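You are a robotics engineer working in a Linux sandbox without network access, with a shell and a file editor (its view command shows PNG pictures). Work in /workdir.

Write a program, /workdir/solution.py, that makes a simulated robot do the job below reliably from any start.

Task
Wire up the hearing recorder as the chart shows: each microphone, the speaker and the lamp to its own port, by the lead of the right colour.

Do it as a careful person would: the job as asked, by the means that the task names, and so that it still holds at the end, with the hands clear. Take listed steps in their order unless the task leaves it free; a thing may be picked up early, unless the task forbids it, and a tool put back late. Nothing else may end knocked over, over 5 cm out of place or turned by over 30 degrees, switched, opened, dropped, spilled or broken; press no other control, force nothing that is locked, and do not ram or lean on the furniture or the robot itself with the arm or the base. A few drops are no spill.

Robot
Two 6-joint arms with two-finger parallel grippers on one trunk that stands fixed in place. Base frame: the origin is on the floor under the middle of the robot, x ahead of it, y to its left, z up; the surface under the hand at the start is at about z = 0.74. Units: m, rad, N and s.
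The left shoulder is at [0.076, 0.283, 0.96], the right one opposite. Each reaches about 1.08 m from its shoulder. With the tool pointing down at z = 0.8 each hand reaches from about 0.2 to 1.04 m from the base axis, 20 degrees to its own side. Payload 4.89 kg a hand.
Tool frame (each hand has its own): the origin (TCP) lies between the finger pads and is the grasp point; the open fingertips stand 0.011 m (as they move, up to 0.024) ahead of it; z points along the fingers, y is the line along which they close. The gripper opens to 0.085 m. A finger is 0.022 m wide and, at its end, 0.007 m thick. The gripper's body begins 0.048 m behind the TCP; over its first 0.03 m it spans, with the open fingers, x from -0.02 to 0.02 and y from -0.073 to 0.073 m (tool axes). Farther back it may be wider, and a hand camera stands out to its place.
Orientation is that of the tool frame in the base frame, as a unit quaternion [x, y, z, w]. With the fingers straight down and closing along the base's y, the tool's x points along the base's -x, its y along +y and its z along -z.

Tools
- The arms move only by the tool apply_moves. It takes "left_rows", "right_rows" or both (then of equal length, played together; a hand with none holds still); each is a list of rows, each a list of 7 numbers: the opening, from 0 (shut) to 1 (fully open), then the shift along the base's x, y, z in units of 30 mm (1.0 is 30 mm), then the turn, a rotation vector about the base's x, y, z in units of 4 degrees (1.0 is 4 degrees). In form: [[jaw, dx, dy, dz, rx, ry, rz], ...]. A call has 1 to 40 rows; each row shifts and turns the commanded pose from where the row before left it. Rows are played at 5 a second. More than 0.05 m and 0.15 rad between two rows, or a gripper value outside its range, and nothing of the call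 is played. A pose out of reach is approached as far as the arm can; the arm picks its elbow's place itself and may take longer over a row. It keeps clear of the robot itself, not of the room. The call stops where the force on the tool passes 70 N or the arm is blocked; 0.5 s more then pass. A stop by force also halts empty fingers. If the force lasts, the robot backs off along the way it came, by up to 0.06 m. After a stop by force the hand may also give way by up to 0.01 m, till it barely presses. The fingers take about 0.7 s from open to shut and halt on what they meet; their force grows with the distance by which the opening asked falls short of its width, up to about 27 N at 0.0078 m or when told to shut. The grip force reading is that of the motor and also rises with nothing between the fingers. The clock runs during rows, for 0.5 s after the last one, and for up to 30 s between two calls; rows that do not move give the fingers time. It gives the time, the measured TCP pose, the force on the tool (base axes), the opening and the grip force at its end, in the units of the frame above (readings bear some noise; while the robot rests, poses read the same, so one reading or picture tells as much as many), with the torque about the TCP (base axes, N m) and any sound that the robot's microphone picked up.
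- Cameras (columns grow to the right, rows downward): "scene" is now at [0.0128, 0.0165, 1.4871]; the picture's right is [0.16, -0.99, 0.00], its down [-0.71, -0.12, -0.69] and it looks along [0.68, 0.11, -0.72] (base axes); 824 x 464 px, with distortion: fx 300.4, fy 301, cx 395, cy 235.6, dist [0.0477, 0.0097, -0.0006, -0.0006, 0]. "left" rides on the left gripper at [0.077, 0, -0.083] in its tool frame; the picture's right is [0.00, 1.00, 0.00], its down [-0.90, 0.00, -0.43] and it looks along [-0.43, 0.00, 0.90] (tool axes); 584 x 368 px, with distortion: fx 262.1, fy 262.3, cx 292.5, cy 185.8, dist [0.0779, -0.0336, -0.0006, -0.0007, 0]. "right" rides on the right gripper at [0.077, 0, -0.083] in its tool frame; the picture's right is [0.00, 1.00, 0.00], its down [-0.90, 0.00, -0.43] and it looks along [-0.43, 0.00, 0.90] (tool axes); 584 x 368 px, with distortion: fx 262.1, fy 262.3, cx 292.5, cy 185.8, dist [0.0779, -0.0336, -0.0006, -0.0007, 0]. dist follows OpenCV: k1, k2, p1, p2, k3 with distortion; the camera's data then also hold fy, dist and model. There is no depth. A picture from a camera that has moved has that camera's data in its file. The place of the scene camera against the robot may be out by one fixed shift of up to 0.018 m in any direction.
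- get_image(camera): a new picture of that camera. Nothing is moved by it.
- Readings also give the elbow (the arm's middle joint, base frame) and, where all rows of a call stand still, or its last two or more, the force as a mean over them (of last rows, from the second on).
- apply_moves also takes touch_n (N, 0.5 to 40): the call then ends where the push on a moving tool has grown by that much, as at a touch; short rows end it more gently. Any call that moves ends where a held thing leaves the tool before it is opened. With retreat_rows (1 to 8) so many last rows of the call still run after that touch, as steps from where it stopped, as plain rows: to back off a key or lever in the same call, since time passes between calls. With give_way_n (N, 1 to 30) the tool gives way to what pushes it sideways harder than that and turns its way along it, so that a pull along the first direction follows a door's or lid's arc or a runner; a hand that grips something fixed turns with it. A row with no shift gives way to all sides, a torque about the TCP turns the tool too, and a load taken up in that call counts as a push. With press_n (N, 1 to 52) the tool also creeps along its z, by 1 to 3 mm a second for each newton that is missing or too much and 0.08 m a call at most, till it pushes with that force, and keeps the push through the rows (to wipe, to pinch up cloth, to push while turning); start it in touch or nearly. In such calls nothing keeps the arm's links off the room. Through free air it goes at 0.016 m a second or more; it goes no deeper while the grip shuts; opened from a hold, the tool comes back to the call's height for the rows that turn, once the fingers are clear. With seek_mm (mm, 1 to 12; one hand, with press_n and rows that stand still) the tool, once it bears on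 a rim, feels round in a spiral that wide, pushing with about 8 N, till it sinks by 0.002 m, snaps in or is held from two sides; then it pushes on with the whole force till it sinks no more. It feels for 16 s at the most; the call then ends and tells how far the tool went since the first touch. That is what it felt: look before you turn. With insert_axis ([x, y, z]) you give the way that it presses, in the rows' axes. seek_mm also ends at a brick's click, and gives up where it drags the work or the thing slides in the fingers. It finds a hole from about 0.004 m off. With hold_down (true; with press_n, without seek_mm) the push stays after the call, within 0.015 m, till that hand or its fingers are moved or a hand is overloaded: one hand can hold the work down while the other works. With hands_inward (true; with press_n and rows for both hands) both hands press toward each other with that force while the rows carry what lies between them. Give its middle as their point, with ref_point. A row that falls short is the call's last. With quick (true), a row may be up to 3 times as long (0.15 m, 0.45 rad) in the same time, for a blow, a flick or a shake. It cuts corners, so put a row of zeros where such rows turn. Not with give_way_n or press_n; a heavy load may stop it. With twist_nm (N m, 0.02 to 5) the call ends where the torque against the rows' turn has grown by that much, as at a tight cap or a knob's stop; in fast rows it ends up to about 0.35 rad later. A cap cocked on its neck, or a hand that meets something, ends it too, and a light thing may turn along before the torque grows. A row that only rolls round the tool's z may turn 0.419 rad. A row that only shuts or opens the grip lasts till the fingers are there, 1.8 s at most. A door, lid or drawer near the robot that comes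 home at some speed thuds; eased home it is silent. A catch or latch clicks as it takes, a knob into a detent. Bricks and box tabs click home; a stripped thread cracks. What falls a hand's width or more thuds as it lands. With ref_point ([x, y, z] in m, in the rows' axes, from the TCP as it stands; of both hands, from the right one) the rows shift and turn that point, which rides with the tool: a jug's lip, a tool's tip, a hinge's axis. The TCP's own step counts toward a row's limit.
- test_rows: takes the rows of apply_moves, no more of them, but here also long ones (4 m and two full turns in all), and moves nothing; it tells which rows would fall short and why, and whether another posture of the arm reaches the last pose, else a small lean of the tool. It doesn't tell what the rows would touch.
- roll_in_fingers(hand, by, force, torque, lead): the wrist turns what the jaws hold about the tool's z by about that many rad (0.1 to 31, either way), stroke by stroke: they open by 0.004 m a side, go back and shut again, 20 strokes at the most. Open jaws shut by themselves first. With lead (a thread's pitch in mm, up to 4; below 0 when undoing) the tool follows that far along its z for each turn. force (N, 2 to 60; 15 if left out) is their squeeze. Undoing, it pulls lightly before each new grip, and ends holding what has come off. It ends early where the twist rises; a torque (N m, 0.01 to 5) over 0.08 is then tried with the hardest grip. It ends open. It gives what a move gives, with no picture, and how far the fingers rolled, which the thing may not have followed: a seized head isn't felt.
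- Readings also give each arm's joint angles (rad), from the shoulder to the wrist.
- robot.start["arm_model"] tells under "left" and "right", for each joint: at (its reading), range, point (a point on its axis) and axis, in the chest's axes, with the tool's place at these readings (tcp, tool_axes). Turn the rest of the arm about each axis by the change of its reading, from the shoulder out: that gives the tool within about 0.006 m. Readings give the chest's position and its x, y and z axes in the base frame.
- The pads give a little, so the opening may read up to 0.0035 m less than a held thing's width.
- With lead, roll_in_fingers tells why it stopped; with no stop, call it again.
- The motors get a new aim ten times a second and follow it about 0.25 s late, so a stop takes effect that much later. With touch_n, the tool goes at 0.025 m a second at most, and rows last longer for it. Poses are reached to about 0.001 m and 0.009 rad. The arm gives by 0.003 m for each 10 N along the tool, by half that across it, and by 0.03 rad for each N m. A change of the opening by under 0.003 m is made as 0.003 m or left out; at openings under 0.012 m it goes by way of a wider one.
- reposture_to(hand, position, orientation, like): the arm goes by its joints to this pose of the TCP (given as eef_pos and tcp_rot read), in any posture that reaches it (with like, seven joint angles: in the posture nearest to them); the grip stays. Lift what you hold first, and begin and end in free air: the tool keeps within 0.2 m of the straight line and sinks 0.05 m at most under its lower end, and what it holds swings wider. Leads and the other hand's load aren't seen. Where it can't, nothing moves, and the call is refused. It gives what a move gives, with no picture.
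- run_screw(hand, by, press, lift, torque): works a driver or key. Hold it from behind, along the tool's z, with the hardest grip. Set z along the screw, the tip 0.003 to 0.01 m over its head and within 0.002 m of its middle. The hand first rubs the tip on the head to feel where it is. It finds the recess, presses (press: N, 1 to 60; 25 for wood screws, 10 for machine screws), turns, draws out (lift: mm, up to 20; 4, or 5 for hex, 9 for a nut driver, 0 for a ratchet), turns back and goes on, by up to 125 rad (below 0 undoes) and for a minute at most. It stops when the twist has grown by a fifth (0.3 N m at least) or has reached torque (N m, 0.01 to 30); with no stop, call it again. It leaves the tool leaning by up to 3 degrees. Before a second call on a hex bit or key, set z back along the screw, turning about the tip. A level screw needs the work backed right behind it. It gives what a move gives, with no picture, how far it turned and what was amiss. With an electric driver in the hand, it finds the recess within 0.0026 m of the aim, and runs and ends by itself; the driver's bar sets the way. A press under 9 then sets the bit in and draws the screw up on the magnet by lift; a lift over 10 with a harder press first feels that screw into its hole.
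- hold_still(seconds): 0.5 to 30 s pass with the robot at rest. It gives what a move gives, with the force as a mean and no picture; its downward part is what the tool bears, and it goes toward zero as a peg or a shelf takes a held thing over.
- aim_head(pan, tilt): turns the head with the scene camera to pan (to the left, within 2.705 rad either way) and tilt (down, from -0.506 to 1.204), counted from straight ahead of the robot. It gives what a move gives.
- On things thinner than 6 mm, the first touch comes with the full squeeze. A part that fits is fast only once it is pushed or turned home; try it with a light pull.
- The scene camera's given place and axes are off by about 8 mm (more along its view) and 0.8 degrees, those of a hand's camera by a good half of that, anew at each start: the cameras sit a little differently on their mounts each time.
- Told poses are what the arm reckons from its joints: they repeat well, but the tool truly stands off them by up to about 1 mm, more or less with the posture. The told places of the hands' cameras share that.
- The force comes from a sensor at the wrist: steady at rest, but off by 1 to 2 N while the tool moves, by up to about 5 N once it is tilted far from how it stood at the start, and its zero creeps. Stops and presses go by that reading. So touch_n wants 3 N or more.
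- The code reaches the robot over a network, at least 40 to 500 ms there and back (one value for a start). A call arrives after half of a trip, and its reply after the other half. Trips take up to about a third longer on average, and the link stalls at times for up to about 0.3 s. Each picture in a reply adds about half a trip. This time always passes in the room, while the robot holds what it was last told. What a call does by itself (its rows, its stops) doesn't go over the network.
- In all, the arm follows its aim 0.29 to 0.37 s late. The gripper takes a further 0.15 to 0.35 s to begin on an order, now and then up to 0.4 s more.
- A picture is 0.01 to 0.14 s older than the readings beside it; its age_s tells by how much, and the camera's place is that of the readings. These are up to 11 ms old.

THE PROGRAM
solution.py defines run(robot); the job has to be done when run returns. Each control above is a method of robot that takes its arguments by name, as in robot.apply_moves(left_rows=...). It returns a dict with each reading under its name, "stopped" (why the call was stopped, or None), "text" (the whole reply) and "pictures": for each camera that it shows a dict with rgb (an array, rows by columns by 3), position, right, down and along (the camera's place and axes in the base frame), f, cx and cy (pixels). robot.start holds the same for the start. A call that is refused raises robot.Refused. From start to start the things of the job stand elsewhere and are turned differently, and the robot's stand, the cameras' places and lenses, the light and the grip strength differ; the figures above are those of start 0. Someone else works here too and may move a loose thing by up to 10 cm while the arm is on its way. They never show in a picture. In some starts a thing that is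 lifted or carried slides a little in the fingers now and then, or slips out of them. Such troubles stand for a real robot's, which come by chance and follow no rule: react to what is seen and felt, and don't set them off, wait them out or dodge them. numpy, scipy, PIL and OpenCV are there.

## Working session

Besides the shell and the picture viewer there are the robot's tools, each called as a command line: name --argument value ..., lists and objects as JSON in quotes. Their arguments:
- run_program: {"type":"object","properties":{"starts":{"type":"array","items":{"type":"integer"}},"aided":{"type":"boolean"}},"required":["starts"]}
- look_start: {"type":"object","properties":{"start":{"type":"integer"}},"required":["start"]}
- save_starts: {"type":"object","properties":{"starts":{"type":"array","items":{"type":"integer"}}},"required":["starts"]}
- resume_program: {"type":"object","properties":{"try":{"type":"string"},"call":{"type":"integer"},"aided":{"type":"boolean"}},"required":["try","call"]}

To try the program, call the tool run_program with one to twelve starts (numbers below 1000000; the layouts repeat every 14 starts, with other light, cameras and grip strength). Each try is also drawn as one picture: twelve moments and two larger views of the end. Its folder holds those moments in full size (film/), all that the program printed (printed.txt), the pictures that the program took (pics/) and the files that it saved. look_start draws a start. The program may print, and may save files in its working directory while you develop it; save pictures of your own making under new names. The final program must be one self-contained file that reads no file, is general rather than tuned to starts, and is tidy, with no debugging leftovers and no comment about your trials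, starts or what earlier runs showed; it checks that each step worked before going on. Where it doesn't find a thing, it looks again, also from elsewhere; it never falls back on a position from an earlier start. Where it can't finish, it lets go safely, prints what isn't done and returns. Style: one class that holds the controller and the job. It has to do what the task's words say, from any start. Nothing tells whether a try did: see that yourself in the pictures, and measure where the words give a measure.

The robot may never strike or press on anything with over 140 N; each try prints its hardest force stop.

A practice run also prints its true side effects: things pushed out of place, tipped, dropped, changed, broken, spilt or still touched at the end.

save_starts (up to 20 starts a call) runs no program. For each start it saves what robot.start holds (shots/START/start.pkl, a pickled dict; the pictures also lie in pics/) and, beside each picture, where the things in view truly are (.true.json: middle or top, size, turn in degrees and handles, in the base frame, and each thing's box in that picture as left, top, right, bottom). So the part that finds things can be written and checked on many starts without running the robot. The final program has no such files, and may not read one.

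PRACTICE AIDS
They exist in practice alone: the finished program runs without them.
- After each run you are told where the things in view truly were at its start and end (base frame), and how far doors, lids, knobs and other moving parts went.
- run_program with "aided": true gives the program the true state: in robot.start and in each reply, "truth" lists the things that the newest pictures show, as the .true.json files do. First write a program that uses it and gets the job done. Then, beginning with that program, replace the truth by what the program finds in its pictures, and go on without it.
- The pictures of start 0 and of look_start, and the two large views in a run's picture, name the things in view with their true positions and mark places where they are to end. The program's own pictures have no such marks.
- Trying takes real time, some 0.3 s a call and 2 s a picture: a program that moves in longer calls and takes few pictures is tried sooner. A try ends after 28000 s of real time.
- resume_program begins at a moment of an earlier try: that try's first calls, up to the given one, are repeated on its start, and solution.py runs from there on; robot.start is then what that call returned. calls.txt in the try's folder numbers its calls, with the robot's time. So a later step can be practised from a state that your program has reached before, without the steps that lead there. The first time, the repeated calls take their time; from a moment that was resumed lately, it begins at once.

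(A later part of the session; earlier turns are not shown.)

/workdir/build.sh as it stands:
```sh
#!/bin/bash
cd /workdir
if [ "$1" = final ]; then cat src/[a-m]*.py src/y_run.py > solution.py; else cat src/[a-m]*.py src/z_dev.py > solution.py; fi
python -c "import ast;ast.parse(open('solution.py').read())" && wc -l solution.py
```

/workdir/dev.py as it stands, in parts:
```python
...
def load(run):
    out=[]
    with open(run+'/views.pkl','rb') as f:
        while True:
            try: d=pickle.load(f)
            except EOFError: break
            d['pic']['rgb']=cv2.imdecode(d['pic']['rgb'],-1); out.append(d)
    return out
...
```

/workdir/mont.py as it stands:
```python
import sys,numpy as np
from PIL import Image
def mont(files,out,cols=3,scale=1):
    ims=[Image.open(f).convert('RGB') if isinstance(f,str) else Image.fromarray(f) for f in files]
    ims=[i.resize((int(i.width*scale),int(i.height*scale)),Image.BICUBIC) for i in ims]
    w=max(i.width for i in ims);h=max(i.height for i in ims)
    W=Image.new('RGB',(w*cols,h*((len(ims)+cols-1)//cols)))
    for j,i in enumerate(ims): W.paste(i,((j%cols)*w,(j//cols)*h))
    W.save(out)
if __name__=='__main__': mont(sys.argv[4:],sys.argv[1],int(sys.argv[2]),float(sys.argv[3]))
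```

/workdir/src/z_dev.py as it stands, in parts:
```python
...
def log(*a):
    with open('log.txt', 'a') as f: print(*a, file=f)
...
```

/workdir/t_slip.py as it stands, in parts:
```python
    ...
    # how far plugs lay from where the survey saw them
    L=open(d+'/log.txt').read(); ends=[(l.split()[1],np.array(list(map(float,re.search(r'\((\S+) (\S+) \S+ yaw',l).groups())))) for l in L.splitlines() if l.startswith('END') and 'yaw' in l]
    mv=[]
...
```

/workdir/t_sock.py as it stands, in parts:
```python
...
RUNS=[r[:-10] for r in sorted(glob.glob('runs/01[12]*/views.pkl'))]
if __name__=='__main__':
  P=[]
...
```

run_program --starts '[120,121,122,123,124,125]' --aided true

```text
start 120: the program ran to its end; ended at 835 s after 416 calls; force stops 0; side effects: none; picture: runs/019_start120/film.png
truly, at the start (base frame, m): red lead middle [0.668, 0.27, 0.753]; red plug middle [0.777, 0.234, 0.756], turned -90.0 degrees; red plug middle [0.777, 0.306, 0.756], turned -90.0 degrees; blue lead middle [0.668, 0.4, 0.753]; blue plug middle [0.777, 0.364, 0.756], turned -90.0 degrees; blue plug middle [0.777, 0.436, 0.756], turned -90.0 degrees; green lead middle [0.668, 0.14, 0.753]; green plug middle [0.777, 0.104, 0.756], turned -90.0 degrees; green plug middle [0.777, 0.176, 0.756], turned -90.0 degrees; yellow lead middle [0.668, 0.01, 0.753]; yellow plug middle [0.777, 0.046, 0.756], turned -90.0 degrees; yellow plug middle [0.777, -0.026, 0.756], turned -90.0 degrees; white lead middle [0.668, -0.25, 0.753]; white plug middle [0.777, -0.214, 0.756], turned -90.0 degrees; white plug middle [0.777, -0.286, 0.756], turned -90.0 degrees; orange lead middle [0.668, -0.12, 0.753]
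truly, at the end (base frame, m): red lead middle [0.737, 0.295, 0.763]; red plug middle [0.824, 0.17, 0.776], turned -91.0 degrees; red plug middle [0.824, 0.424, 0.776], turned -89.0 degrees; blue lead middle [0.716, 0.193, 0.763]; blue plug middle [0.823, 0.132, 0.776], turned -90.0 degrees; blue plug middle [0.824, 0.25, 0.776], turned -90.0 degrees; green lead middle [0.733, 0.216, 0.762]; green plug middle [0.824, 0.094, 0.776], turned -91.0 degrees; green plug middle [0.824, 0.336, 0.776], turned -89.0 degrees; yellow lead middle [0.733, -0.064, 0.765]; yellow plug middle [0.823, 0.056, 0.776], turned -89.0 degrees; yellow plug middle [0.824, -0.186, 0.776], turned -91.0 degrees; white lead middle [0.749, -0.128, 0.769]; white plug middle [0.823, 0.018, 0.775], turned -90.0 degrees; white plug middle [0.824, -0.274, 0.776], turned -91.0 degrees; orange lead middle [0.715, -0.056, 0.761]

start 121: the program ran to its end; ended at 879 s after 421 calls; force stops 0; side effects: none; picture: runs/019_start121/film.png
truly, at the start (base frame, m): red lead middle [0.68, 0.271, 0.753]; red plug middle [0.789, 0.232, 0.756], turned -91.0 degrees; red plug middle [0.79, 0.304, 0.756], turned -92.0 degrees; blue lead middle [0.684, 0.401, 0.753]; blue plug middle [0.792, 0.362, 0.756], turned -91.0 degrees; blue plug middle [0.794, 0.434, 0.756], turned -92.0 degrees; green lead middle [0.677, 0.141, 0.753]; green plug middle [0.785, 0.102, 0.756], turned -91.0 degrees; green plug middle [0.787, 0.174, 0.756], turned -92.0 degrees; yellow lead middle [0.674, 0.011, 0.753]; yellow plug middle [0.784, 0.044, 0.756], turned -92.0 degrees; yellow plug middle [0.782, -0.028, 0.756], turned -91.0 degrees; white lead middle [0.667, -0.249, 0.753]; white plug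 middle [0.777, -0.215, 0.756], turned -92.0 degrees; white plug middle [0.775, -0.288, 0.756], turned -91.0 degrees; orange lead middle [0.67, -0.119, 0.753]
truly, at the end (base frame, m): red lead middle [0.75, 0.294, 0.763]; red plug middle [0.834, 0.168, 0.776], turned -92.0 degrees; red plug middle [0.84, 0.422, 0.776], turned -91.0 degrees; blue lead middle [0.727, 0.192, 0.763]; blue plug middle [0.833, 0.13, 0.776], turned -92.0 degrees; blue plug middle [0.834, 0.247, 0.776], turned -91.0 degrees; green lead middle [0.744, 0.216, 0.762]; green plug middle [0.832, 0.092, 0.776], turned -92.0 degrees; green plug middle [0.838, 0.333, 0.776], turned -90.0 degrees; yellow lead middle [0.713, -0.002, 0.76]; yellow plug middle [0.83, 0.053, 0.776], turned -91.0 degrees; yellow plug middle [0.797, -0.112, 0.757], turned -127.0 degrees; white lead middle [0.752, -0.129, 0.767]; white plug middle [0.83, 0.015, 0.776], turned -91.0 degrees; white plug middle [0.822, -0.277, 0.776], turned -92.0 degrees; orange lead middle [0.701, -0.106, 0.756]
Not done: the yellow lead is not home in its socket at [ 0.836 -0.191  0.777].
Not done: the orange lead is not home in its socket at [ 0.84  -0.024  0.777].

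start 122: the program ran to its end; ended at 863 s after 416 calls; force stops 0; side effects: none; picture: runs/019_start122/film.png
truly, at the start (base frame, m): red lead middle [0.728, 0.219, 0.753]; red plug middle [0.836, 0.181, 0.756], turned -91.0 degrees; red plug middle [0.838, 0.253, 0.756], turned -92.0 degrees; blue lead middle [0.731, 0.35, 0.753]; blue plug middle [0.839, 0.311, 0.756], turned -91.0 degrees; blue plug middle [0.841, 0.383, 0.756], turned -92.0 degrees; green lead middle [0.724, 0.09, 0.753]; green plug middle [0.832, 0.051, 0.756], turned -91.0 degrees; green plug middle [0.834, 0.123, 0.756], turned -92.0 degrees; yellow lead middle [0.721, -0.04, 0.753]; yellow plug middle [0.831, -0.007, 0.756], turned -92.0 degrees; yellow plug middle [0.829, -0.079, 0.756], turned -91.0 degrees; white lead middle [0.714, -0.3, 0.753]; white plug middle [0.824, -0.267, 0.756], turned -92.0 degrees; white plug middle [0.822, -0.339, 0.756], turned -91.0 degrees; orange lead middle [0.717, -0.17, 0.753]
truly, at the end (base frame, m): red lead middle [0.767, 0.172, 0.757]; red plug middle [0.88, 0.116, 0.776], turned -92.0 degrees; red plug middle [0.862, 0.261, 0.756], turned -68.0 degrees; blue lead middle [0.774, 0.14, 0.765]; blue plug middle [0.88, 0.078, 0.776], turned -92.0 degrees; blue plug middle [0.883, 0.196, 0.776], turned -91.0 degrees; green lead middle [0.792, 0.165, 0.764]; green plug middle [0.879, 0.04, 0.776], turned -92.0 degrees; green plug middle [0.884, 0.284, 0.776], turned -94.0 degrees; yellow lead middle [0.784, -0.115, 0.764]; yellow plug middle [0.878, 0.002, 0.776], turned -91.0 degrees; yellow plug middle [0.871, -0.241, 0.776], turned -92.0 degrees; white lead middle [0.798, -0.18, 0.769]; white plug middle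 [0.877, -0.036, 0.776], turned -91.0 degrees; white plug middle [0.868, -0.328, 0.776], turned -93.0 degrees; orange lead middle [0.767, -0.107, 0.761]
Not done: the red lead is not home in its socket at [0.897 0.37  0.776].

start 123: the program ran to its end; ended at 714 s after 403 calls; force stops 0; side effects: none; picture: runs/019_start123/film.png
truly, at the start (base frame, m): red lead middle [0.668, 0.22, 0.753]; red plug middle [0.777, 0.184, 0.756], turned -90.0 degrees; red plug middle [0.777, 0.256, 0.756], turned -90.0 degrees; blue lead middle [0.668, 0.35, 0.753]; blue plug middle [0.777, 0.314, 0.756], turned -90.0 degrees; blue plug middle [0.777, 0.386, 0.756], turned -90.0 degrees; green lead middle [0.668, 0.09, 0.753]; green plug middle [0.777, 0.054, 0.756], turned -90.0 degrees; green plug middle [0.777, 0.126, 0.756], turned -90.0 degrees; yellow lead middle [0.668, -0.04, 0.753]; yellow plug middle [0.777, -0.004, 0.756], turned -90.0 degrees; yellow plug middle [0.777, -0.076, 0.756], turned -90.0 degrees; white lead middle [0.668, -0.3, 0.753]; white plug middle [0.777, -0.264, 0.756], turned -90.0 degrees; white plug middle [0.777, -0.336, 0.756], turned -90.0 degrees; orange lead middle [0.668, -0.17, 0.753]
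truly, at the end (base frame, m): red lead middle [0.732, 0.228, 0.758]; red plug middle [0.829, 0.12, 0.776], turned -91.0 degrees; red plug middle [0.809, 0.375, 0.757], turned -56.0 degrees; blue lead middle [0.722, 0.143, 0.763]; blue plug middle [0.828, 0.082, 0.776], turned -91.0 degrees; blue plug middle [0.829, 0.2, 0.776], turned -90.0 degrees; green lead middle [0.739, 0.167, 0.762]; green plug middle [0.828, 0.044, 0.776], turned -91.0 degrees; green plug middle [0.83, 0.286, 0.776], turned -90.0 degrees; yellow lead middle [0.735, -0.114, 0.765]; yellow plug middle [0.827, 0.006, 0.776], turned -90.0 degrees; yellow plug middle [0.825, -0.237, 0.776], turned -92.0 degrees; white lead middle [0.75, -0.178, 0.769]; white plug middle [0.826, -0.033, 0.776], turned -90.0 degrees; white plug middle [0.824, -0.324, 0.776], turned -92.0 degrees; orange lead middle [0.718, -0.105, 0.761]
Not done: the red lead is not home in its socket at [0.843 0.375 0.776].

start 124: the program ran to its end; ended at 899 s after 460 calls; force stops 0; side effects: none; picture: runs/019_start124/film.png
truly, at the start (base frame, m): red lead middle [0.674, 0.268, 0.753]; red plug middle [0.783, 0.233, 0.756], turned -90.0 degrees; red plug middle [0.783, 0.305, 0.756], turned -90.0 degrees; blue lead middle [0.673, 0.398, 0.753]; blue plug middle [0.783, 0.363, 0.756], turned -90.0 degrees; blue plug middle [0.782, 0.435, 0.756], turned -90.0 degrees; green lead middle [0.674, 0.138, 0.753]; green plug middle [0.784, 0.103, 0.756], turned -90.0 degrees; green plug middle [0.784, 0.175, 0.756], turned -90.0 degrees; yellow lead middle [0.675, 0.008, 0.753]; yellow plug middle [0.784, 0.045, 0.756], turned -90.0 degrees; yellow plug middle [0.785, -0.027, 0.756], turned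 -90.0 degrees; white lead middle [0.676, -0.252, 0.753]; white plug middle [0.786, -0.215, 0.756], turned -90.0 degrees; white plug middle [0.786, -0.287, 0.756], turned -90.0 degrees; orange lead middle [0.676, -0.122, 0.753]
truly, at the end (base frame, m): red lead middle [0.745, 0.294, 0.763]; red plug middle [0.831, 0.169, 0.776], turned -91.0 degrees; red plug middle [0.831, 0.424, 0.776], turned -89.0 degrees; blue lead middle [0.725, 0.191, 0.763]; blue plug middle [0.832, 0.131, 0.776], turned -90.0 degrees; blue plug middle [0.832, 0.249, 0.776], turned -90.0 degrees; green lead middle [0.741, 0.215, 0.762]; green plug middle [0.832, 0.093, 0.776], turned -91.0 degrees; green plug middle [0.83, 0.335, 0.776], turned -89.0 degrees; yellow lead middle [0.742, -0.065, 0.765]; yellow plug middle [0.832, 0.055, 0.776], turned -89.0 degrees; yellow plug middle [0.832, -0.187, 0.776], turned -91.0 degrees; white lead middle [0.759, -0.129, 0.769]; white plug middle [0.832, 0.017, 0.776], turned -90.0 degrees; white plug middle [0.833, -0.276, 0.776], turned -90.0 degrees; orange lead middle [0.725, -0.056, 0.761]

start 125: the program ran to its end; ended at 1040 s after 466 calls; force stops 0; side effects: none; picture: runs/019_start125/film.png
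truly, at the start (base frame, m): red lead middle [0.734, 0.116, 0.753]; red plug middle [0.844, 0.082, 0.756], turned -89.0 degrees; red plug middle [0.843, 0.154, 0.756], turned -89.0 degrees; blue lead middle [0.733, 0.246, 0.753]; blue plug middle [0.842, 0.212, 0.756], turned -89.0 degrees; blue plug middle [0.842, 0.284, 0.756], turned -89.0 degrees; green lead middle [0.735, -0.013, 0.753]; green plug middle [0.845, -0.048, 0.756], turned -89.0 degrees; green plug middle [0.844, 0.024, 0.756], turned -89.0 degrees; yellow lead middle [0.736, -0.144, 0.753]; yellow plug middle [0.845, -0.106, 0.756], turned -89.0 degrees; yellow plug middle [0.846, -0.178, 0.756], turned -89.0 degrees; white lead middle [0.739, -0.403, 0.753]; white plug middle [0.848, -0.366, 0.756], turned -90.0 degrees; white plug middle [0.849, -0.438, 0.756], turned -89.0 degrees; orange lead middle [0.738, -0.274, 0.753]
truly, at the end (base frame, m): red lead middle [0.816, 0.12, 0.765]; red plug middle [0.898, 0.018, 0.776], turned -89.0 degrees; red plug middle [0.884, 0.273, 0.761], turned -45.0 degrees; blue lead middle [0.791, 0.038, 0.763]; blue plug middle [0.899, -0.02, 0.776], turned -89.0 degrees; blue plug middle [0.898, 0.097, 0.776], turned -89.0 degrees; green lead middle [0.807, 0.064, 0.763]; green plug middle [0.9, -0.058, 0.776], turned -90.0 degrees; green plug middle [0.896, 0.183, 0.776], turned -88.0 degrees; yellow lead middle [0.81, -0.218, 0.765]; yellow plug middle [0.899, -0.097, 0.776], turned -88.0 degrees; yellow plug middle [0.903, -0.339, 0.776], turned -90.0 degrees; white lead middle [0.829, -0.281, 0.769]; white plug middle [0.901, -0.134, 0.776], turned -89.0 degrees; white plug middle [0.904, -0.427, 0.776], turned -90.0 degrees; orange lead middle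 [0.793, -0.209, 0.761]
Not done: the red lead is not home in its socket at [0.908 0.273 0.775].
```

```bash
cd /workdir && for s in 120 121 122 123 124 125; do echo "== $s"; python cond.py runs/019_start$s | python -c "
import sys,re
T=sys.stdin.read()
B=re.split(r'\n(?=\d+:)',T)[1:]
prev=False
for b in B:
    ok='True' in b
    if 'FAULT' in b or not ok or prev:
        head=b.split('\n')[0].split(' M[')[0]
        f=re.findall(r'FAULT[^\n]*',b); np_=len(re.findall('PLUGS',b)); last=re.findall(r'PLUGS[^\n]*',b)[-1:] if not ok and not f else ''
        print(re.sub(r'\s+',' ',head)[:40],f,'tries',b.count(' / '),'looks',np_,ok,str(last)[:230])
    prev=not ok
"; done
```

```text
== 120
2: red [0.8307 0.1692 0.7766]  ['FAULT drop 2.0'] tries 0 looks 0 False 
3: red [0.8307 0.1692 0.7766] [] tries 1 looks 0 True 
4: yellow [0.8308 0.0552 0.7767]  ['FAULT offset [ 3.3308 0. -1.3715]'] tries 1 looks 0 True 
6: white [ 0.8315 -0.2749 0.778 ]  ['FAULT offset [-3.757 0. -0.4467]'] tries 1 looks 0 True 
9: blue [0.8331 0.2491 0.7765]  ['FAULT drop 2.0'] tries 0 looks 0 False 
10: blue [0.8331 0.2491 0.7765] [] tries 1 looks 0 True 
11: red [0.8338 0.4241 0.7761]  ['FAULT drop 0.0'] tries 0 looks 0 False 
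12: red [0.8338 0.4241 0.7761] [] tries 1 looks 0 True 
== 121
1: green [0.8449 0.3338 0.7755]  ['FAULT offset [-1.6271 0. 2.1924]'] tries 1 looks 0 True 
2: red [0.8405 0.1667 0.7757]  ['FAULT offset [-0.9608 0. 4.5292]'] tries 2 looks 0 True 
4: yellow [ 0.8327 -0.1904 0.7766]  ['FAULT drop 0.6'] tries 0 looks 0 False 
5: yellow [ 0.8327 -0.1904 0.7766]  [] tries 0 looks 0 False []
6: yellow [ 0.8327 -0.1904 0.7766]  [] tries 0 looks 0 False []
7: white [ 0.8301 -0.2784 0.7769]  ['FAULT offset [-4.669 0. 3.1478]'] tries 1 looks 0 True 
11: orange [ 0.8397 -0.0237 0.7768]  [] tries 0 looks 0 False []
12: orange [ 0.8397 -0.0237 0.7768]  [] tries 0 looks 0 False []
13: orange [ 0.8397 -0.0237 0.7768]  [] tries 0 looks 0 False []
14: orange [ 0.8378 -0.1037 0.7769]  ['FAULT drop 2.0'] tries 0 looks 0 False 
15: orange [ 0.8378 -0.1037 0.7769] [] tries 1 looks 0 True 
17: yellow [ 0.8361 -0.1905 0.7766]  [] tries 0 looks 0 False []
18: orange [ 0.8397 -0.0237 0.7768]  [] tries 0 looks 0 False []
== 122
0: green [0.8852 0.0393 0.776 ]  ['FAULT drop 0.6'] tries 0 looks 0 False 
1: green [0.8852 0.0393 0.776 ] [] tries 1 looks 0 True 
6: red [0.8966 0.3698 0.7762]  ['FAULT drop 0.3'] tries 0 looks 0 False 
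7: red [0.8966 0.3698 0.7762] False 648 [] tries 0 looks 0 False []
8: red [0.8966 0.3698 0.7762] False 673 [] tries 0 looks 0 False []
9: yellow [0.8871 0.0008 0.776 ] [] tries 1 looks 0 True 
14: white [ 0.8861 -0.0359 0.7753]  ['FAULT drop 0.0'] tries 0 looks 0 False 
15: white [ 0.8861 -0.0359 0.7753]  [] tries 0 looks 0 False []
16: white [ 0.8861 -0.0359 0.7753] [] tries 1 looks 0 True 
17: red [0.8966 0.3698 0.7762]  [] tries 0 looks 0 False []
== 123
1: green [0.8307 0.2872 0.7766]  ['FAULT drop 2.0'] tries 0 looks 0 False 
2: green [0.8307 0.2872 0.7766]  [] tries 0 looks 0 False []
3: green [0.8307 0.2872 0.7766]  [] tries 0 looks 0 False []
4: yellow [0.8309 0.0061 0.7763]  ['FAULT offset [-3.4172 0. -1.8222]'] tries 3 looks 0 True 
7: blue [0.8325 0.1996 0.7766]  ['FAULT offset [ 3.2148 0. -1.5141]'] tries 1 looks 0 True 
10: orange [ 0.8329 -0.0701 0.7746]  ['FAULT offset [0.7626 0. 1.1134]'] tries 1 looks 0 True 
11: red [0.8327 0.3747 0.7764]  [] tries 0 looks 0 False []
12: red [0.8327 0.3747 0.7764]  [] tries 0 looks 0 False []
13: red [0.8327 0.3747 0.7764]  [] tries 0 looks 0 False []
14: orange [ 0.8332 -0.1501 0.7745]  ['FAULT offset [3.5878 0. 3.4912]'] tries 1 looks 0 True 
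15: white [ 0.8335 -0.0327 0.7762]  ['FAULT offset [ 2.8775 0. -1.2628]'] tries 1 looks 0 True 
17: red [0.8327 0.3747 0.7764]  ['FAULT drop 2.0'] tries 0 looks 0 False 
== 124
0: green [0.8383 0.0931 0.7767]  ['FAULT drop 1.0'] tries 0 looks 0 False 
1: green [0.8383 0.0931 0.7767] [] tries 1 looks 0 True 
2: green [0.8368 0.3364 0.7767]  ['FAULT offset [-3.9327 0. 4.5684]'] tries 8 looks 0 True 
3: red [0.8378 0.1693 0.7768]  ['FAULT drop 1.0'] tries 0 looks 0 False 
4: red [0.8378 0.1693 0.7768] [] tries 1 looks 0 True 
7: yellow [0.841 0.0552 0.7769]  ['FAULT offset [2.5005 0. 1.8849]'] tries 1 looks 0 True 
9: yellow [ 0.8406 -0.1878 0.7761]  ['FAULT drop 2.0'] tries 0 looks 0 False 
10: yellow [ 0.8406 -0.1878 0.7761] [] tries 1 looks 0 True 
12: orange [ 0.8402 -0.0209 0.7761]  ['FAULT drop 1.0'] tries 0 looks 0 False 
13: orange [ 0.8402 -0.0209 0.7761] [] tries 1 looks 0 True 
14: orange [ 0.8405 -0.1008 0.7761]  ['FAULT drop 0.3'] tries 0 looks 0 False 
15: orange [ 0.8405 -0.1008 0.7761] [] tries 1 looks 0 True 
16: white [0.8412 0.0172 0.7769]  ['FAULT offset [0.8476 0. 1.5415]'] tries 1 looks 0 True 
== 125
1: green [0.8968 0.1848 0.775 ]  ['FAULT offset [-0.7644 0. 2.793 ]'] tries 2 looks 0 True 
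2: red [0.8981 0.0178 0.7749]  ['FAULT drop 0.6'] tries 0 looks 0 False 
3: red [0.8981 0.0178 0.7749] [] tries 1 looks 0 True 
6: red [0.8978 0.2727 0.775 ]  ['FAULT drop 2.0'] tries 0 looks 0 False 
7: red [0.8978 0.2727 0.775 ]  [] tries 0 looks 0 False []
8: red [0.8978 0.2727 0.775 ]  [] tries 1 looks 0 False []
9: yellow [ 0.9016 -0.0964 0.7747]  ['FAULT offset [-1.7884 0. -1.0261]'] tries 1 looks 0 True 
13: orange [ 0.9123 -0.2516 0.7751]  ['FAULT offset [1.9875 0. 1.0183]'] tries 1 looks 0 True 
15: red [0.9077 0.2725 0.775 ] False 218 [] tries 0 looks 0 False []
```

```bash
cd /workdir && cat dev.py | head -40; cat > att.py <<'EOF'
import sys,re,pickle,cv2,numpy as np,os
# usage: att.py run idx[,idx] [maxlooks] -> prints the attempt's looks and makes v/a.png
def views(run):
    out={}
    with open(run+'/views.pkl','rb') as f:
        while True:
            try: d=pickle.load(f)
            except EOFError: return out
            out[d['n']]=d
if __name__=='__main__':
    ims=[]
    for spec in sys.argv[1:]:
        run,idx,mx=(spec.split(':')+['3'])[:3]; run='runs/'+run; V=views(run)
        b=open(run+'/log.txt').read().split('CONNECT')[1:][int(idx)].splitlines(); print(spec,b[0]); k=0
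        for l in b:
            if l.startswith('  look') and 'follow' not in l:
                n=int(l.split()[1]); k+=1
                if k<=int(mx):
                    im=cv2.imdecode(V[n]['pic']['rgb'],1)[...,::-1].copy(); cv2.putText(im,f'{spec} {n}',(5,15),0,.5,(0,0,255),1); ims.append(im)
            if (l.startswith('  PLUGS') and k<=int(mx)) or (' grasp ' in l and not l.rstrip()[-1].isdigit()): print('  ',n,re.sub(r'\s+',' ',l)[:260])
    while len(ims)%3: ims.append(ims[0]*0)
    if os.path.exists('v/a.png'): os.remove('v/a.png')
    cv2.imwrite('v/a.png',np.vstack([np.hstack(ims[i:i+3]) for i in range(0,len(ims),3)]))
EOF
python att.py 019_start121:5:2 019_start121:11:2 019_start122:7:2 019_start123:2:2 019_start123:11:2 019_start125:7:2
```

```text
import pickle,glob,cv2,numpy as np
from mont import mont
np.set_printoptions(precision=4,suppress=True,linewidth=200)
def load(run):
    out=[]
    with open(run+'/views.pkl','rb') as f:
        while True:
            try: d=pickle.load(f)
            except EOFError: break
            d['pic']['rgb']=cv2.imdecode(d['pic']['rgb'],-1); out.append(d)
    return out
def up(rgb,g=1): return (255*(rgb[::-1,::-1]/255.)**g).astype(np.uint8)
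019_start121:5:2  yellow [ 0.8327 -0.1904  0.7766]
   34  PLUGS yellow ['(0.7981 -0.1120 0.7564 yaw -32 s 0.79)'] [([0.828, 0.053, 0.776], -91.0), ([0.796, -0.111, 0.759], -123.0)]
   35  PLUGS yellow ['(0.7976 -0.1125 0.7564 yaw -30 s 0.73)'] [([0.828, 0.053, 0.776], -91.0), ([0.796, -0.111, 0.759], -123.0)]
   35  383.9 grasp r [ 0.7889 -0.1059 0.7843] err [0.9 0.3 0. ] F [0.4, 0.6, 0.2] w 0.0248 stopped in row 6 (right hand): the force on the tool changed by as much as was asked; the commanded pose now lies on the row's line, as far 
019_start121:11:2  orange [ 0.8397 -0.0237  0.7768]
   50  PLUGS orange ['(0.7805 -0.1584 0.7564 yaw -2 s 0.91)', '(0.7796 -0.0837 0.7564 yaw 0 s 0.76)'] 
   51  PLUGS orange ['(0.7800 -0.0836 0.7564 yaw 0 s 0.78)'] 
   51  655.1 grasp r [ 0.7681 -0.0837 0.7859] err [-0.1 -0.3 0.1] F [0.6, 0.1, -0.3] w 0.0248 stopped in row 6 (right hand): the force on the tool changed by as much as was asked; the commanded pose now lies on the row's line, as far 
019_start122:7:2  red [0.8966 0.3698 0.7762]
   39  PLUGS red ['(0.8683 0.2736 0.7557 yaw 28 s 0.72)'] [([0.878, 0.116, 0.776], -92.0), ([0.853, 0.274, 0.781], -54.0)]
   40  PLUGS red ['(0.8616 0.2794 0.7557 yaw 34 s 0.69)'] [([0.878, 0.116, 0.776], -92.0), ([0.853, 0.274, 0.781], -54.0)]
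019_start123:2:2  green [0.8307 0.2872 0.7766]
   26  PLUGS green ['(0.7982 0.2939 0.7565 yaw 36 s 0.88)'] [([0.821, 0.044, 0.776], -90.0), ([0.798, 0.292, 0.758], -54.0)]
   27  PLUGS green ['(0.7974 0.2915 0.7565 yaw 36 s 0.92)'] [([0.821, 0.044, 0.776], -90.0), ([0.798, 0.292, 0.758], -54.0)]
   27  160.3 grasp l [0.7887 0.2859 0.7836] err [ 0.2 -0.1 0. ] F [1.2, 0.7, 0.0] w 0.0248 stopped in row 6 (left hand): the force on the tool changed by as much as was asked; the commanded pose now lies on the row's line, as far a 
019_start123:11:2  red [0.8327 0.3747 0.7764]
   53  PLUGS red ['(0.7828 0.2524 0.7565 yaw 12 s 0.82)'] [([0.822, 0.12, 0.776], -90.0), ([0.782, 0.253, 0.756], -77.0)]
   54  PLUGS red ['(0.7816 0.2526 0.7565 yaw 14 s 0.82)'] [([0.822, 0.12, 0.776], -90.0), ([0.782, 0.253, 0.756], -77.0)]
   54  463.8 grasp l [0.7713 0.2504 0.7835] err [ 0.2 0.3 -0. ] F [1.1, 0.1, 0.1] w 0.0248 stopped in row 7 (left hand): the force on the tool changed by as much as was asked; the commanded pose now lies on the row's line, as far a 
019_start125:7:2  red [0.8978 0.2727 0.775 ]
   44  PLUGS red ['(0.8772 0.2822 0.7548 yaw 58 s 0.83)'] [([0.888, 0.018, 0.776], -90.0), ([0.873, 0.281, 0.759], -35.0)]
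   45  PLUGS red ['(0.8728 0.2798 0.7548 yaw 52 s 0.83)'] [([0.888, 0.018, 0.776], -90.0), ([0.873, 0.281, 0.759], -35.0)]
   47  519.4 grasp l [0.869 0.2705 0.7796] err [0.5 0. 0.1] F [0.7, 0.7, -0.3] w 0.0248 stopped in row 7 (left hand): the force on the tool changed by as much as was asked; the commanded pose now lies on the row's line, as far a 
```

View /workdir/v/a.png

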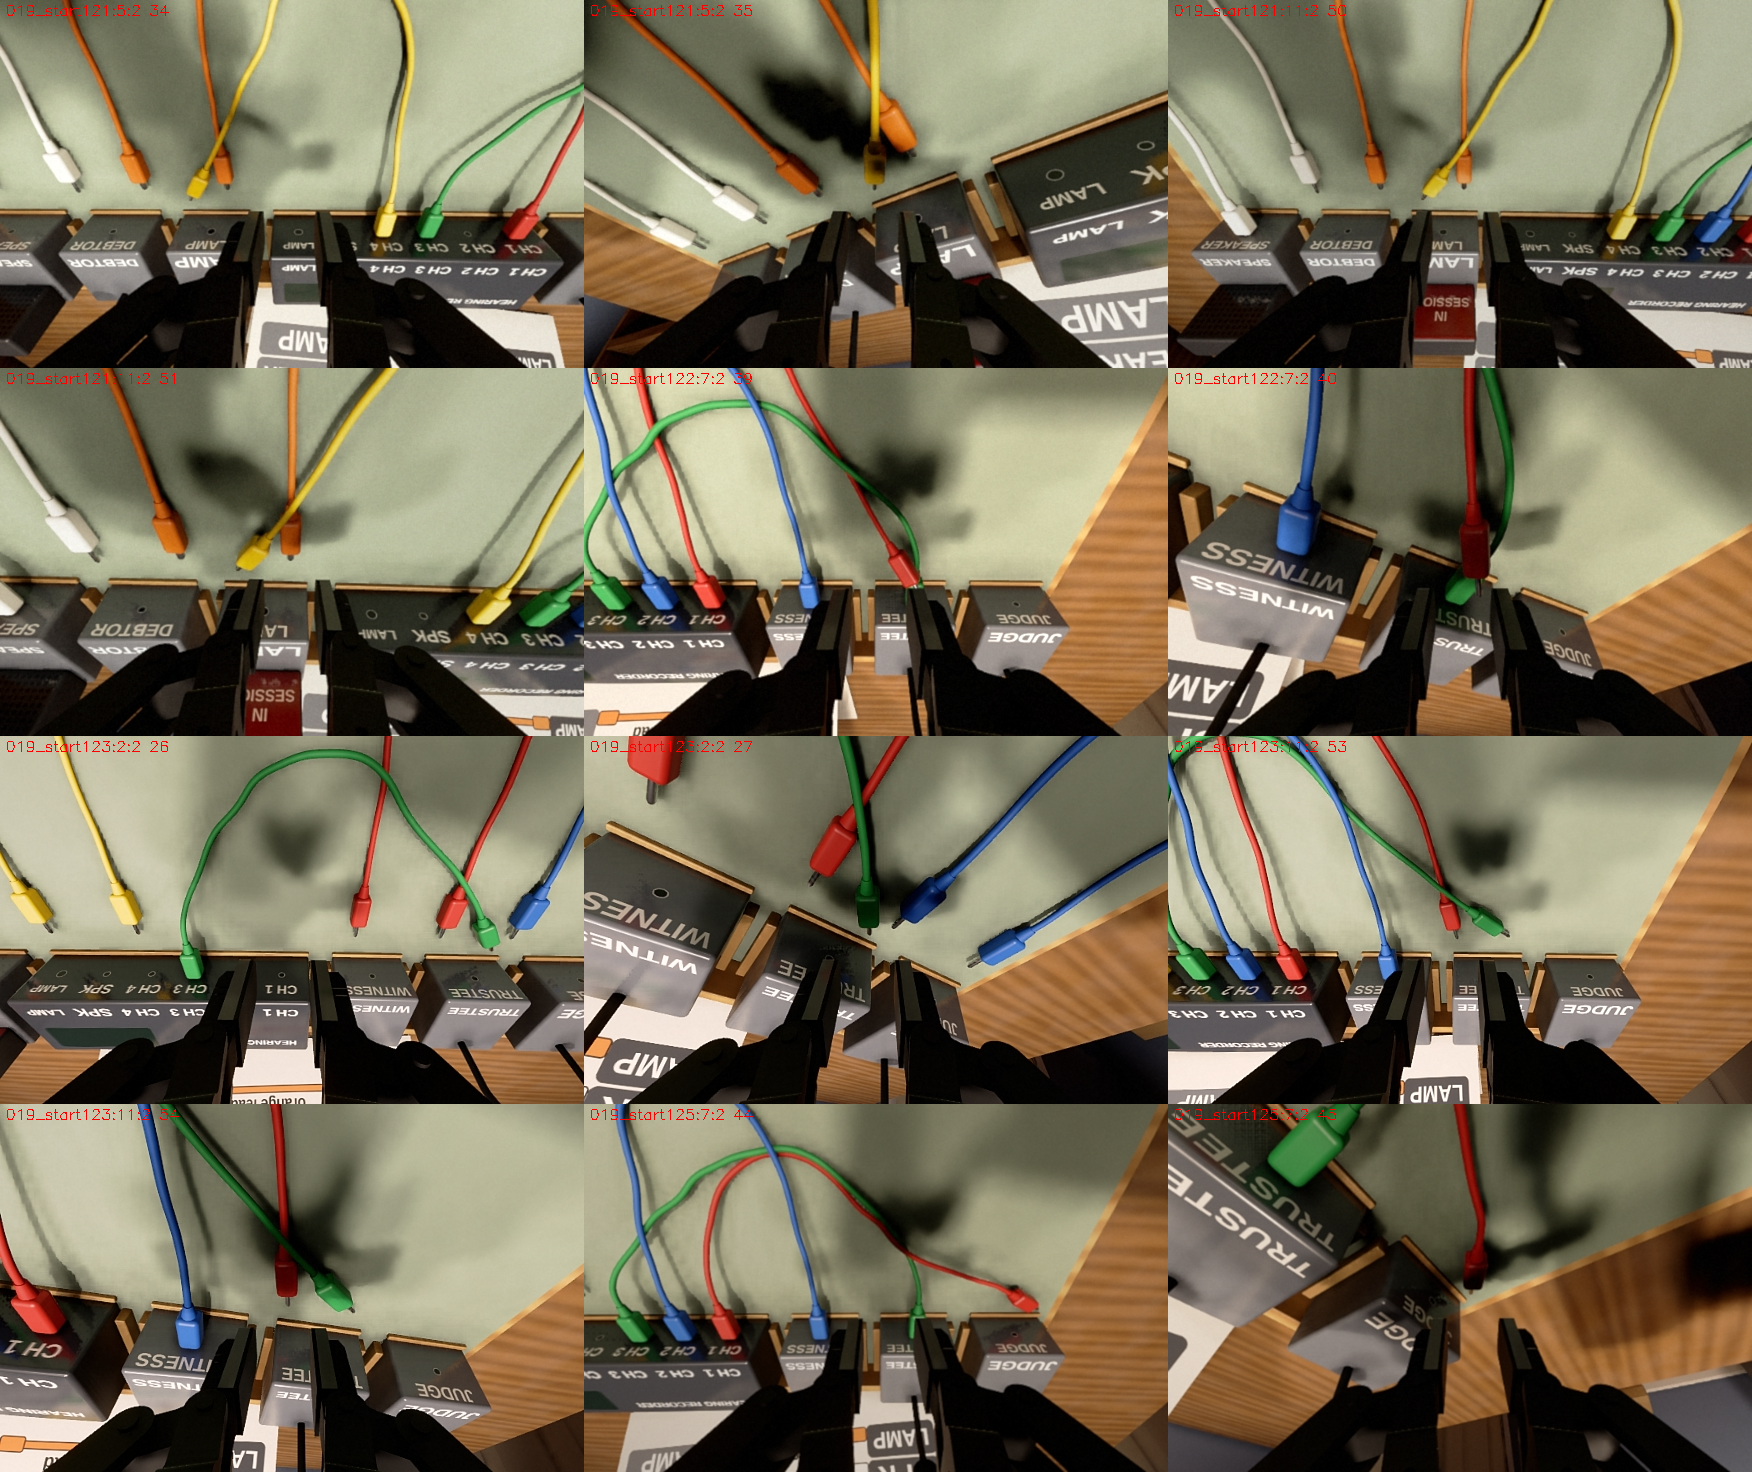

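```bash
cd /workdir && cp src/z_dev.py z_dev_faulty.py && ./build.sh final && tail -5 solution.py && mkdir -p keep && cp solution.py keep/final_v1.py
```

```text
1031 solution.py
                print(f"Not done: the {socket.colour} lead is not home in its socket at {np.round(socket.place, 3)}.")


def run(robot):
    Wiring(robot).work()
```

run_program --starts '[1001,2002,3003,40004,50005,600006,700007,888888]'

```text
start 1001: the program ran to its end; ended at 627 s after 343 calls; force stops 0; side effects: none; picture: runs/020_start1001/film.png
truly, at the start (base frame, m): red lead middle [0.668, 0.22, 0.753]; red plug middle [0.777, 0.184, 0.756], turned -90.0 degrees; red plug middle [0.777, 0.256, 0.756], turned -90.0 degrees; blue lead middle [0.668, 0.35, 0.753]; blue plug middle [0.777, 0.314, 0.756], turned -90.0 degrees; blue plug middle [0.777, 0.386, 0.756], turned -90.0 degrees; green lead middle [0.668, 0.09, 0.753]; green plug middle [0.777, 0.054, 0.756], turned -90.0 degrees; green plug middle [0.777, 0.126, 0.756], turned -90.0 degrees; yellow lead middle [0.668, -0.04, 0.753]; yellow plug middle [0.777, -0.004, 0.756], turned -90.0 degrees; yellow plug middle [0.777, -0.076, 0.756], turned -90.0 degrees; white lead middle [0.668, -0.3, 0.753]; white plug middle [0.777, -0.264, 0.756], turned -90.0 degrees; white plug middle [0.777, -0.336, 0.756], turned -90.0 degrees; orange lead middle [0.668, -0.17, 0.753]
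truly, at the end (base frame, m): red lead middle [0.736, 0.245, 0.763]; red plug middle [0.823, 0.12, 0.776], turned -91.0 degrees; red plug middle [0.822, 0.374, 0.776], turned -89.0 degrees; blue lead middle [0.715, 0.143, 0.763]; blue plug middle [0.822, 0.082, 0.776], turned -90.0 degrees; blue plug middle [0.823, 0.2, 0.776], turned -90.0 degrees; green lead middle [0.733, 0.167, 0.762]; green plug middle [0.823, 0.045, 0.776], turned -91.0 degrees; green plug middle [0.823, 0.287, 0.776], turned -89.0 degrees; yellow lead middle [0.732, -0.114, 0.765]; yellow plug middle [0.823, 0.006, 0.776], turned -89.0 degrees; yellow plug middle [0.823, -0.236, 0.776], turned -91.0 degrees; white lead middle [0.749, -0.178, 0.77]; white plug middle [0.823, -0.032, 0.776], turned -90.0 degrees; white plug middle [0.823, -0.324, 0.776], turned -91.0 degrees; orange lead middle [0.715, -0.106, 0.761]

start 2002: the program ran to its end; ended at 636 s after 357 calls; force stops 0; side effects: none; picture: runs/020_start2002/film.png
truly, at the start (base frame, m): red lead middle [0.668, 0.27, 0.753]; red plug middle [0.777, 0.234, 0.756], turned -90.0 degrees; red plug middle [0.777, 0.306, 0.756], turned -90.0 degrees; blue lead middle [0.668, 0.4, 0.753]; blue plug middle [0.777, 0.364, 0.756], turned -90.0 degrees; blue plug middle [0.777, 0.436, 0.756], turned -90.0 degrees; green lead middle [0.668, 0.14, 0.753]; green plug middle [0.777, 0.104, 0.756], turned -90.0 degrees; green plug middle [0.777, 0.176, 0.756], turned -90.0 degrees; yellow lead middle [0.668, 0.01, 0.753]; yellow plug middle [0.777, 0.046, 0.756], turned -90.0 degrees; yellow plug middle [0.777, -0.026, 0.756], turned -90.0 degrees; white lead middle [0.668, -0.25, 0.753]; white plug middle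 [0.777, -0.214, 0.756], turned -90.0 degrees; white plug middle [0.777, -0.286, 0.756], turned -90.0 degrees; orange lead middle [0.668, -0.12, 0.753]
truly, at the end (base frame, m): red lead middle [0.737, 0.295, 0.763]; red plug middle [0.824, 0.17, 0.776], turned -91.0 degrees; red plug middle [0.824, 0.425, 0.776], turned -89.0 degrees; blue lead middle [0.716, 0.193, 0.763]; blue plug middle [0.824, 0.132, 0.776], turned -90.0 degrees; blue plug middle [0.824, 0.25, 0.776], turned -90.0 degrees; green lead middle [0.733, 0.217, 0.762]; green plug middle [0.823, 0.094, 0.776], turned -91.0 degrees; green plug middle [0.823, 0.336, 0.776], turned -89.0 degrees; yellow lead middle [0.732, -0.064, 0.765]; yellow plug middle [0.823, 0.056, 0.776], turned -89.0 degrees; yellow plug middle [0.822, -0.186, 0.776], turned -91.0 degrees; white lead middle [0.75, -0.128, 0.77]; white plug middle [0.824, 0.018, 0.776], turned -90.0 degrees; white plug middle [0.823, -0.274, 0.776], turned -91.0 degrees; orange lead middle [0.715, -0.056, 0.761]

start 3003: the program ran to its end; ended at 713 s after 389 calls; force stops 0; side effects: none; picture: runs/020_start3003/film.png
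truly, at the start (base frame, m): red lead middle [0.668, 0.22, 0.753]; red plug middle [0.777, 0.184, 0.756], turned -90.0 degrees; red plug middle [0.777, 0.256, 0.756], turned -90.0 degrees; blue lead middle [0.668, 0.35, 0.753]; blue plug middle [0.777, 0.314, 0.756], turned -90.0 degrees; blue plug middle [0.777, 0.386, 0.756], turned -90.0 degrees; green lead middle [0.668, 0.09, 0.753]; green plug middle [0.777, 0.054, 0.756], turned -90.0 degrees; green plug middle [0.777, 0.126, 0.756], turned -90.0 degrees; yellow lead middle [0.668, -0.04, 0.753]; yellow plug middle [0.777, -0.004, 0.756], turned -90.0 degrees; yellow plug middle [0.777, -0.076, 0.756], turned -90.0 degrees; white lead middle [0.668, -0.3, 0.753]; white plug middle [0.777, -0.264, 0.756], turned -90.0 degrees; white plug middle [0.777, -0.336, 0.756], turned -90.0 degrees; orange lead middle [0.668, -0.17, 0.753]
truly, at the end (base frame, m): red lead middle [0.737, 0.245, 0.763]; red plug middle [0.823, 0.121, 0.776], turned -91.0 degrees; red plug middle [0.824, 0.374, 0.776], turned -89.0 degrees; blue lead middle [0.717, 0.143, 0.763]; blue plug middle [0.824, 0.082, 0.776], turned -90.0 degrees; blue plug middle [0.824, 0.2, 0.776], turned -90.0 degrees; green lead middle [0.733, 0.167, 0.762]; green plug middle [0.824, 0.045, 0.776], turned -91.0 degrees; green plug middle [0.823, 0.286, 0.776], turned -89.0 degrees; yellow lead middle [0.733, -0.114, 0.765]; yellow plug middle [0.824, 0.006, 0.776], turned -89.0 degrees; yellow plug middle [0.824, -0.236, 0.776], turned -91.0 degrees; white lead middle [0.75, -0.178, 0.769]; white plug middle [0.824, -0.032, 0.776], turned -90.0 degrees; white plug middle [0.823, -0.324, 0.776], turned -91.0 degrees; orange lead middle [0.716, -0.105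, 0.761]

start 40004: the program ran to its end; ended at 721 s after 383 calls; force stops 0; side effects: none; picture: runs/020_start40004/film.png
truly, at the start (base frame, m): red lead middle [0.668, 0.22, 0.753]; red plug middle [0.777, 0.184, 0.756], turned -90.0 degrees; red plug middle [0.777, 0.256, 0.756], turned -90.0 degrees; blue lead middle [0.668, 0.35, 0.753]; blue plug middle [0.777, 0.314, 0.756], turned -90.0 degrees; blue plug middle [0.777, 0.386, 0.756], turned -90.0 degrees; green lead middle [0.668, 0.09, 0.753]; green plug middle [0.777, 0.054, 0.756], turned -90.0 degrees; green plug middle [0.777, 0.126, 0.756], turned -90.0 degrees; yellow lead middle [0.668, -0.04, 0.753]; yellow plug middle [0.777, -0.004, 0.756], turned -90.0 degrees; yellow plug middle [0.777, -0.076, 0.756], turned -90.0 degrees; white lead middle [0.668, -0.3, 0.753]; white plug middle [0.777, -0.264, 0.756], turned -90.0 degrees; white plug middle [0.777, -0.336, 0.756], turned -90.0 degrees; orange lead middle [0.668, -0.17, 0.753]
truly, at the end (base frame, m): red lead middle [0.737, 0.244, 0.763]; red plug middle [0.823, 0.12, 0.776], turned -91.0 degrees; red plug middle [0.823, 0.374, 0.776], turned -89.0 degrees; blue lead middle [0.715, 0.142, 0.763]; blue plug middle [0.823, 0.082, 0.776], turned -90.0 degrees; blue plug middle [0.822, 0.2, 0.776], turned -90.0 degrees; green lead middle [0.732, 0.167, 0.762]; green plug middle [0.823, 0.044, 0.776], turned -91.0 degrees; green plug middle [0.821, 0.286, 0.776], turned -89.0 degrees; yellow lead middle [0.732, -0.114, 0.765]; yellow plug middle [0.823, 0.006, 0.776], turned -89.0 degrees; yellow plug middle [0.823, -0.236, 0.776], turned -91.0 degrees; white lead middle [0.749, -0.178, 0.769];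 white plug middle [0.823, -0.032, 0.776], turned -90.0 degrees; white plug middle [0.823, -0.324, 0.776], turned -91.0 degrees; orange lead middle [0.715, -0.106, 0.761]

start 50005: the program ran to its end; ended at 695 s after 379 calls; force stops 0; side effects: none; picture: runs/020_start50005/film.png
truly, at the start (base frame, m): red lead middle [0.668, 0.22, 0.753]; red plug middle [0.777, 0.184, 0.756], turned -90.0 degrees; red plug middle [0.777, 0.256, 0.756], turned -90.0 degrees; blue lead middle [0.668, 0.35, 0.753]; blue plug middle [0.777, 0.314, 0.756], turned -90.0 degrees; blue plug middle [0.777, 0.386, 0.756], turned -90.0 degrees; green lead middle [0.668, 0.09, 0.753]; green plug middle [0.777, 0.054, 0.756], turned -90.0 degrees; green plug middle [0.777, 0.126, 0.756], turned -90.0 degrees; yellow lead middle [0.668, -0.04, 0.753]; yellow plug middle [0.777, -0.004, 0.756], turned -90.0 degrees; yellow plug middle [0.777, -0.076, 0.756], turned -90.0 degrees; white lead middle [0.668, -0.3, 0.753]; white plug middle [0.777, -0.264, 0.756], turned -90.0 degrees; white plug middle [0.777, -0.336, 0.756], turned -90.0 degrees; orange lead middle [0.668, -0.17, 0.753]
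truly, at the end (base frame, m): red lead middle [0.737, 0.244, 0.763]; red plug middle [0.823, 0.12, 0.776], turned -91.0 degrees; red plug middle [0.823, 0.375, 0.776], turned -89.0 degrees; blue lead middle [0.716, 0.143, 0.763]; blue plug middle [0.823, 0.082, 0.776], turned -90.0 degrees; blue plug middle [0.823, 0.2, 0.776], turned -90.0 degrees; green lead middle [0.733, 0.167, 0.762]; green plug middle [0.823, 0.044, 0.776], turned -91.0 degrees; green plug middle [0.823, 0.286, 0.776], turned -89.0 degrees; yellow lead middle [0.732, -0.114, 0.765]; yellow plug middle [0.823, 0.006, 0.776], turned -89.0 degrees; yellow plug middle [0.823, -0.236, 0.776], turned -91.0 degrees; white lead middle [0.75, -0.179, 0.77]; white plug middle [0.823, -0.032, 0.776], turned -90.0 degrees; white plug middle [0.823, -0.325, 0.776], turned -90.0 degrees; orange lead middle [0.715, -0.106, 0.761]

start 600006: the program ran to its end; ended at 792 s after 360 calls; force stops 0; side effects: none; picture: runs/020_start600006/film.png
truly, at the start (base frame, m): red lead middle [0.668, 0.27, 0.753]; red plug middle [0.777, 0.234, 0.756], turned -90.0 degrees; red plug middle [0.777, 0.306, 0.756], turned -90.0 degrees; blue lead middle [0.668, 0.4, 0.753]; blue plug middle [0.777, 0.364, 0.756], turned -90.0 degrees; blue plug middle [0.777, 0.436, 0.756], turned -90.0 degrees; green lead middle [0.668, 0.14, 0.753]; green plug middle [0.777, 0.104, 0.756], turned -90.0 degrees; green plug middle [0.777, 0.176, 0.756], turned -90.0 degrees; yellow lead middle [0.668, 0.01, 0.753]; yellow plug middle [0.777, 0.046, 0.756], turned -90.0 degrees; yellow plug middle [0.777, -0.026, 0.756], turned -90.0 degrees; white lead middle [0.668, -0.25, 0.753]; white plug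 middle [0.777, -0.214, 0.756], turned -90.0 degrees; white plug middle [0.777, -0.286, 0.756], turned -90.0 degrees; orange lead middle [0.668, -0.12, 0.753]
truly, at the end (base frame, m): red lead middle [0.737, 0.294, 0.763]; red plug middle [0.822, 0.17, 0.776], turned -91.0 degrees; red plug middle [0.824, 0.425, 0.776], turned -90.0 degrees; blue lead middle [0.717, 0.192, 0.763]; blue plug middle [0.824, 0.132, 0.776], turned -90.0 degrees; blue plug middle [0.824, 0.25, 0.776], turned -90.0 degrees; green lead middle [0.734, 0.217, 0.762]; green plug middle [0.824, 0.094, 0.776], turned -91.0 degrees; green plug middle [0.824, 0.336, 0.776], turned -89.0 degrees; yellow lead middle [0.732, -0.065, 0.765]; yellow plug middle [0.823, 0.055, 0.776], turned -89.0 degrees; yellow plug middle [0.824, -0.186, 0.776], turned -91.0 degrees; white lead middle [0.75, -0.128, 0.769]; white plug middle [0.824, 0.018, 0.776], turned -90.0 degrees; white plug middle [0.824, -0.274, 0.776], turned -91.0 degrees; orange lead middle [0.716, -0.056, 0.761]

start 700007: the program ran to its end; ended at 601 s after 345 calls; force stops 0; side effects: none; picture: runs/020_start700007/film.png
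truly, at the start (base frame, m): red lead middle [0.668, 0.22, 0.753]; red plug middle [0.777, 0.184, 0.756], turned -90.0 degrees; red plug middle [0.777, 0.256, 0.756], turned -90.0 degrees; blue lead middle [0.668, 0.35, 0.753]; blue plug middle [0.777, 0.314, 0.756], turned -90.0 degrees; blue plug middle [0.777, 0.386, 0.756], turned -90.0 degrees; green lead middle [0.668, 0.09, 0.753]; green plug middle [0.777, 0.054, 0.756], turned -90.0 degrees; green plug middle [0.777, 0.126, 0.756], turned -90.0 degrees; yellow lead middle [0.668, -0.04, 0.753]; yellow plug middle [0.777, -0.004, 0.756], turned -90.0 degrees; yellow plug middle [0.777, -0.076, 0.756], turned -90.0 degrees; white lead middle [0.668, -0.3, 0.753]; white plug middle [0.777, -0.264, 0.756], turned -90.0 degrees; white plug middle [0.777, -0.336, 0.756], turned -90.0 degrees; orange lead middle [0.668, -0.17, 0.753]
truly, at the end (base frame, m): red lead middle [0.736, 0.245, 0.763]; red plug middle [0.823, 0.12, 0.776], turned -91.0 degrees; red plug middle [0.822, 0.375, 0.776], turned -89.0 degrees; blue lead middle [0.716, 0.143, 0.763]; blue plug middle [0.823, 0.082, 0.776], turned -90.0 degrees; blue plug middle [0.823, 0.2, 0.776], turned -90.0 degrees; green lead middle [0.733, 0.166, 0.762]; green plug middle [0.823, 0.044, 0.776], turned -91.0 degrees; green plug middle [0.823, 0.286, 0.776], turned -89.0 degrees; yellow lead middle [0.732, -0.114, 0.765]; yellow plug middle [0.823, 0.006, 0.776], turned -89.0 degrees; yellow plug middle [0.822, -0.236, 0.776], turned -91.0 degrees; white lead middle [0.749, -0.179, 0.769]; white plug middle [0.823, -0.032, 0.776], turned -90.0 degrees; white plug middle [0.823, -0.325, 0.776], turned -90.0 degrees; orange lead middle [0.715, -0.106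, 0.761]

start 888888: the program ran to its end; ended at 660 s after 347 calls; force stops 0; side effects: none; picture: runs/020_start888888/film.png
truly, at the start (base frame, m): red lead middle [0.668, 0.27, 0.753]; red plug middle [0.777, 0.234, 0.756], turned -90.0 degrees; red plug middle [0.777, 0.306, 0.756], turned -90.0 degrees; blue lead middle [0.668, 0.4, 0.753]; blue plug middle [0.777, 0.364, 0.756], turned -90.0 degrees; blue plug middle [0.777, 0.436, 0.756], turned -90.0 degrees; green lead middle [0.668, 0.14, 0.753]; green plug middle [0.777, 0.104, 0.756], turned -90.0 degrees; green plug middle [0.777, 0.176, 0.756], turned -90.0 degrees; yellow lead middle [0.668, 0.01, 0.753]; yellow plug middle [0.777, 0.046, 0.756], turned -90.0 degrees; yellow plug middle [0.777, -0.026, 0.756], turned -90.0 degrees; white lead middle [0.668, -0.25, 0.753]; white plug middle [0.777, -0.214, 0.756], turned -90.0 degrees; white plug middle [0.777, -0.286, 0.756], turned -90.0 degrees; orange lead middle [0.668, -0.12, 0.753]
truly, at the end (base frame, m): red lead middle [0.737, 0.295, 0.763]; red plug middle [0.823, 0.17, 0.776], turned -90.0 degrees; red plug middle [0.823, 0.425, 0.776], turned -89.0 degrees; blue lead middle [0.716, 0.193, 0.763]; blue plug middle [0.823, 0.132, 0.776], turned -90.0 degrees; blue plug middle [0.823, 0.25, 0.776], turned -90.0 degrees; green lead middle [0.733, 0.216, 0.762]; green plug middle [0.823, 0.094, 0.776], turned -91.0 degrees; green plug middle [0.823, 0.336, 0.776], turned -89.0 degrees; yellow lead middle [0.732, -0.064, 0.765]; yellow plug middle [0.823, 0.056, 0.776], turned -89.0 degrees; yellow plug middle [0.823, -0.186, 0.776], turned -91.0 degrees; white lead middle [0.749, -0.128, 0.769];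 white plug middle [0.823, 0.018, 0.776], turned -90.0 degrees; white plug middle [0.823, -0.274, 0.776], turned -91.0 degrees; orange lead middle [0.715, -0.056, 0.761]
```

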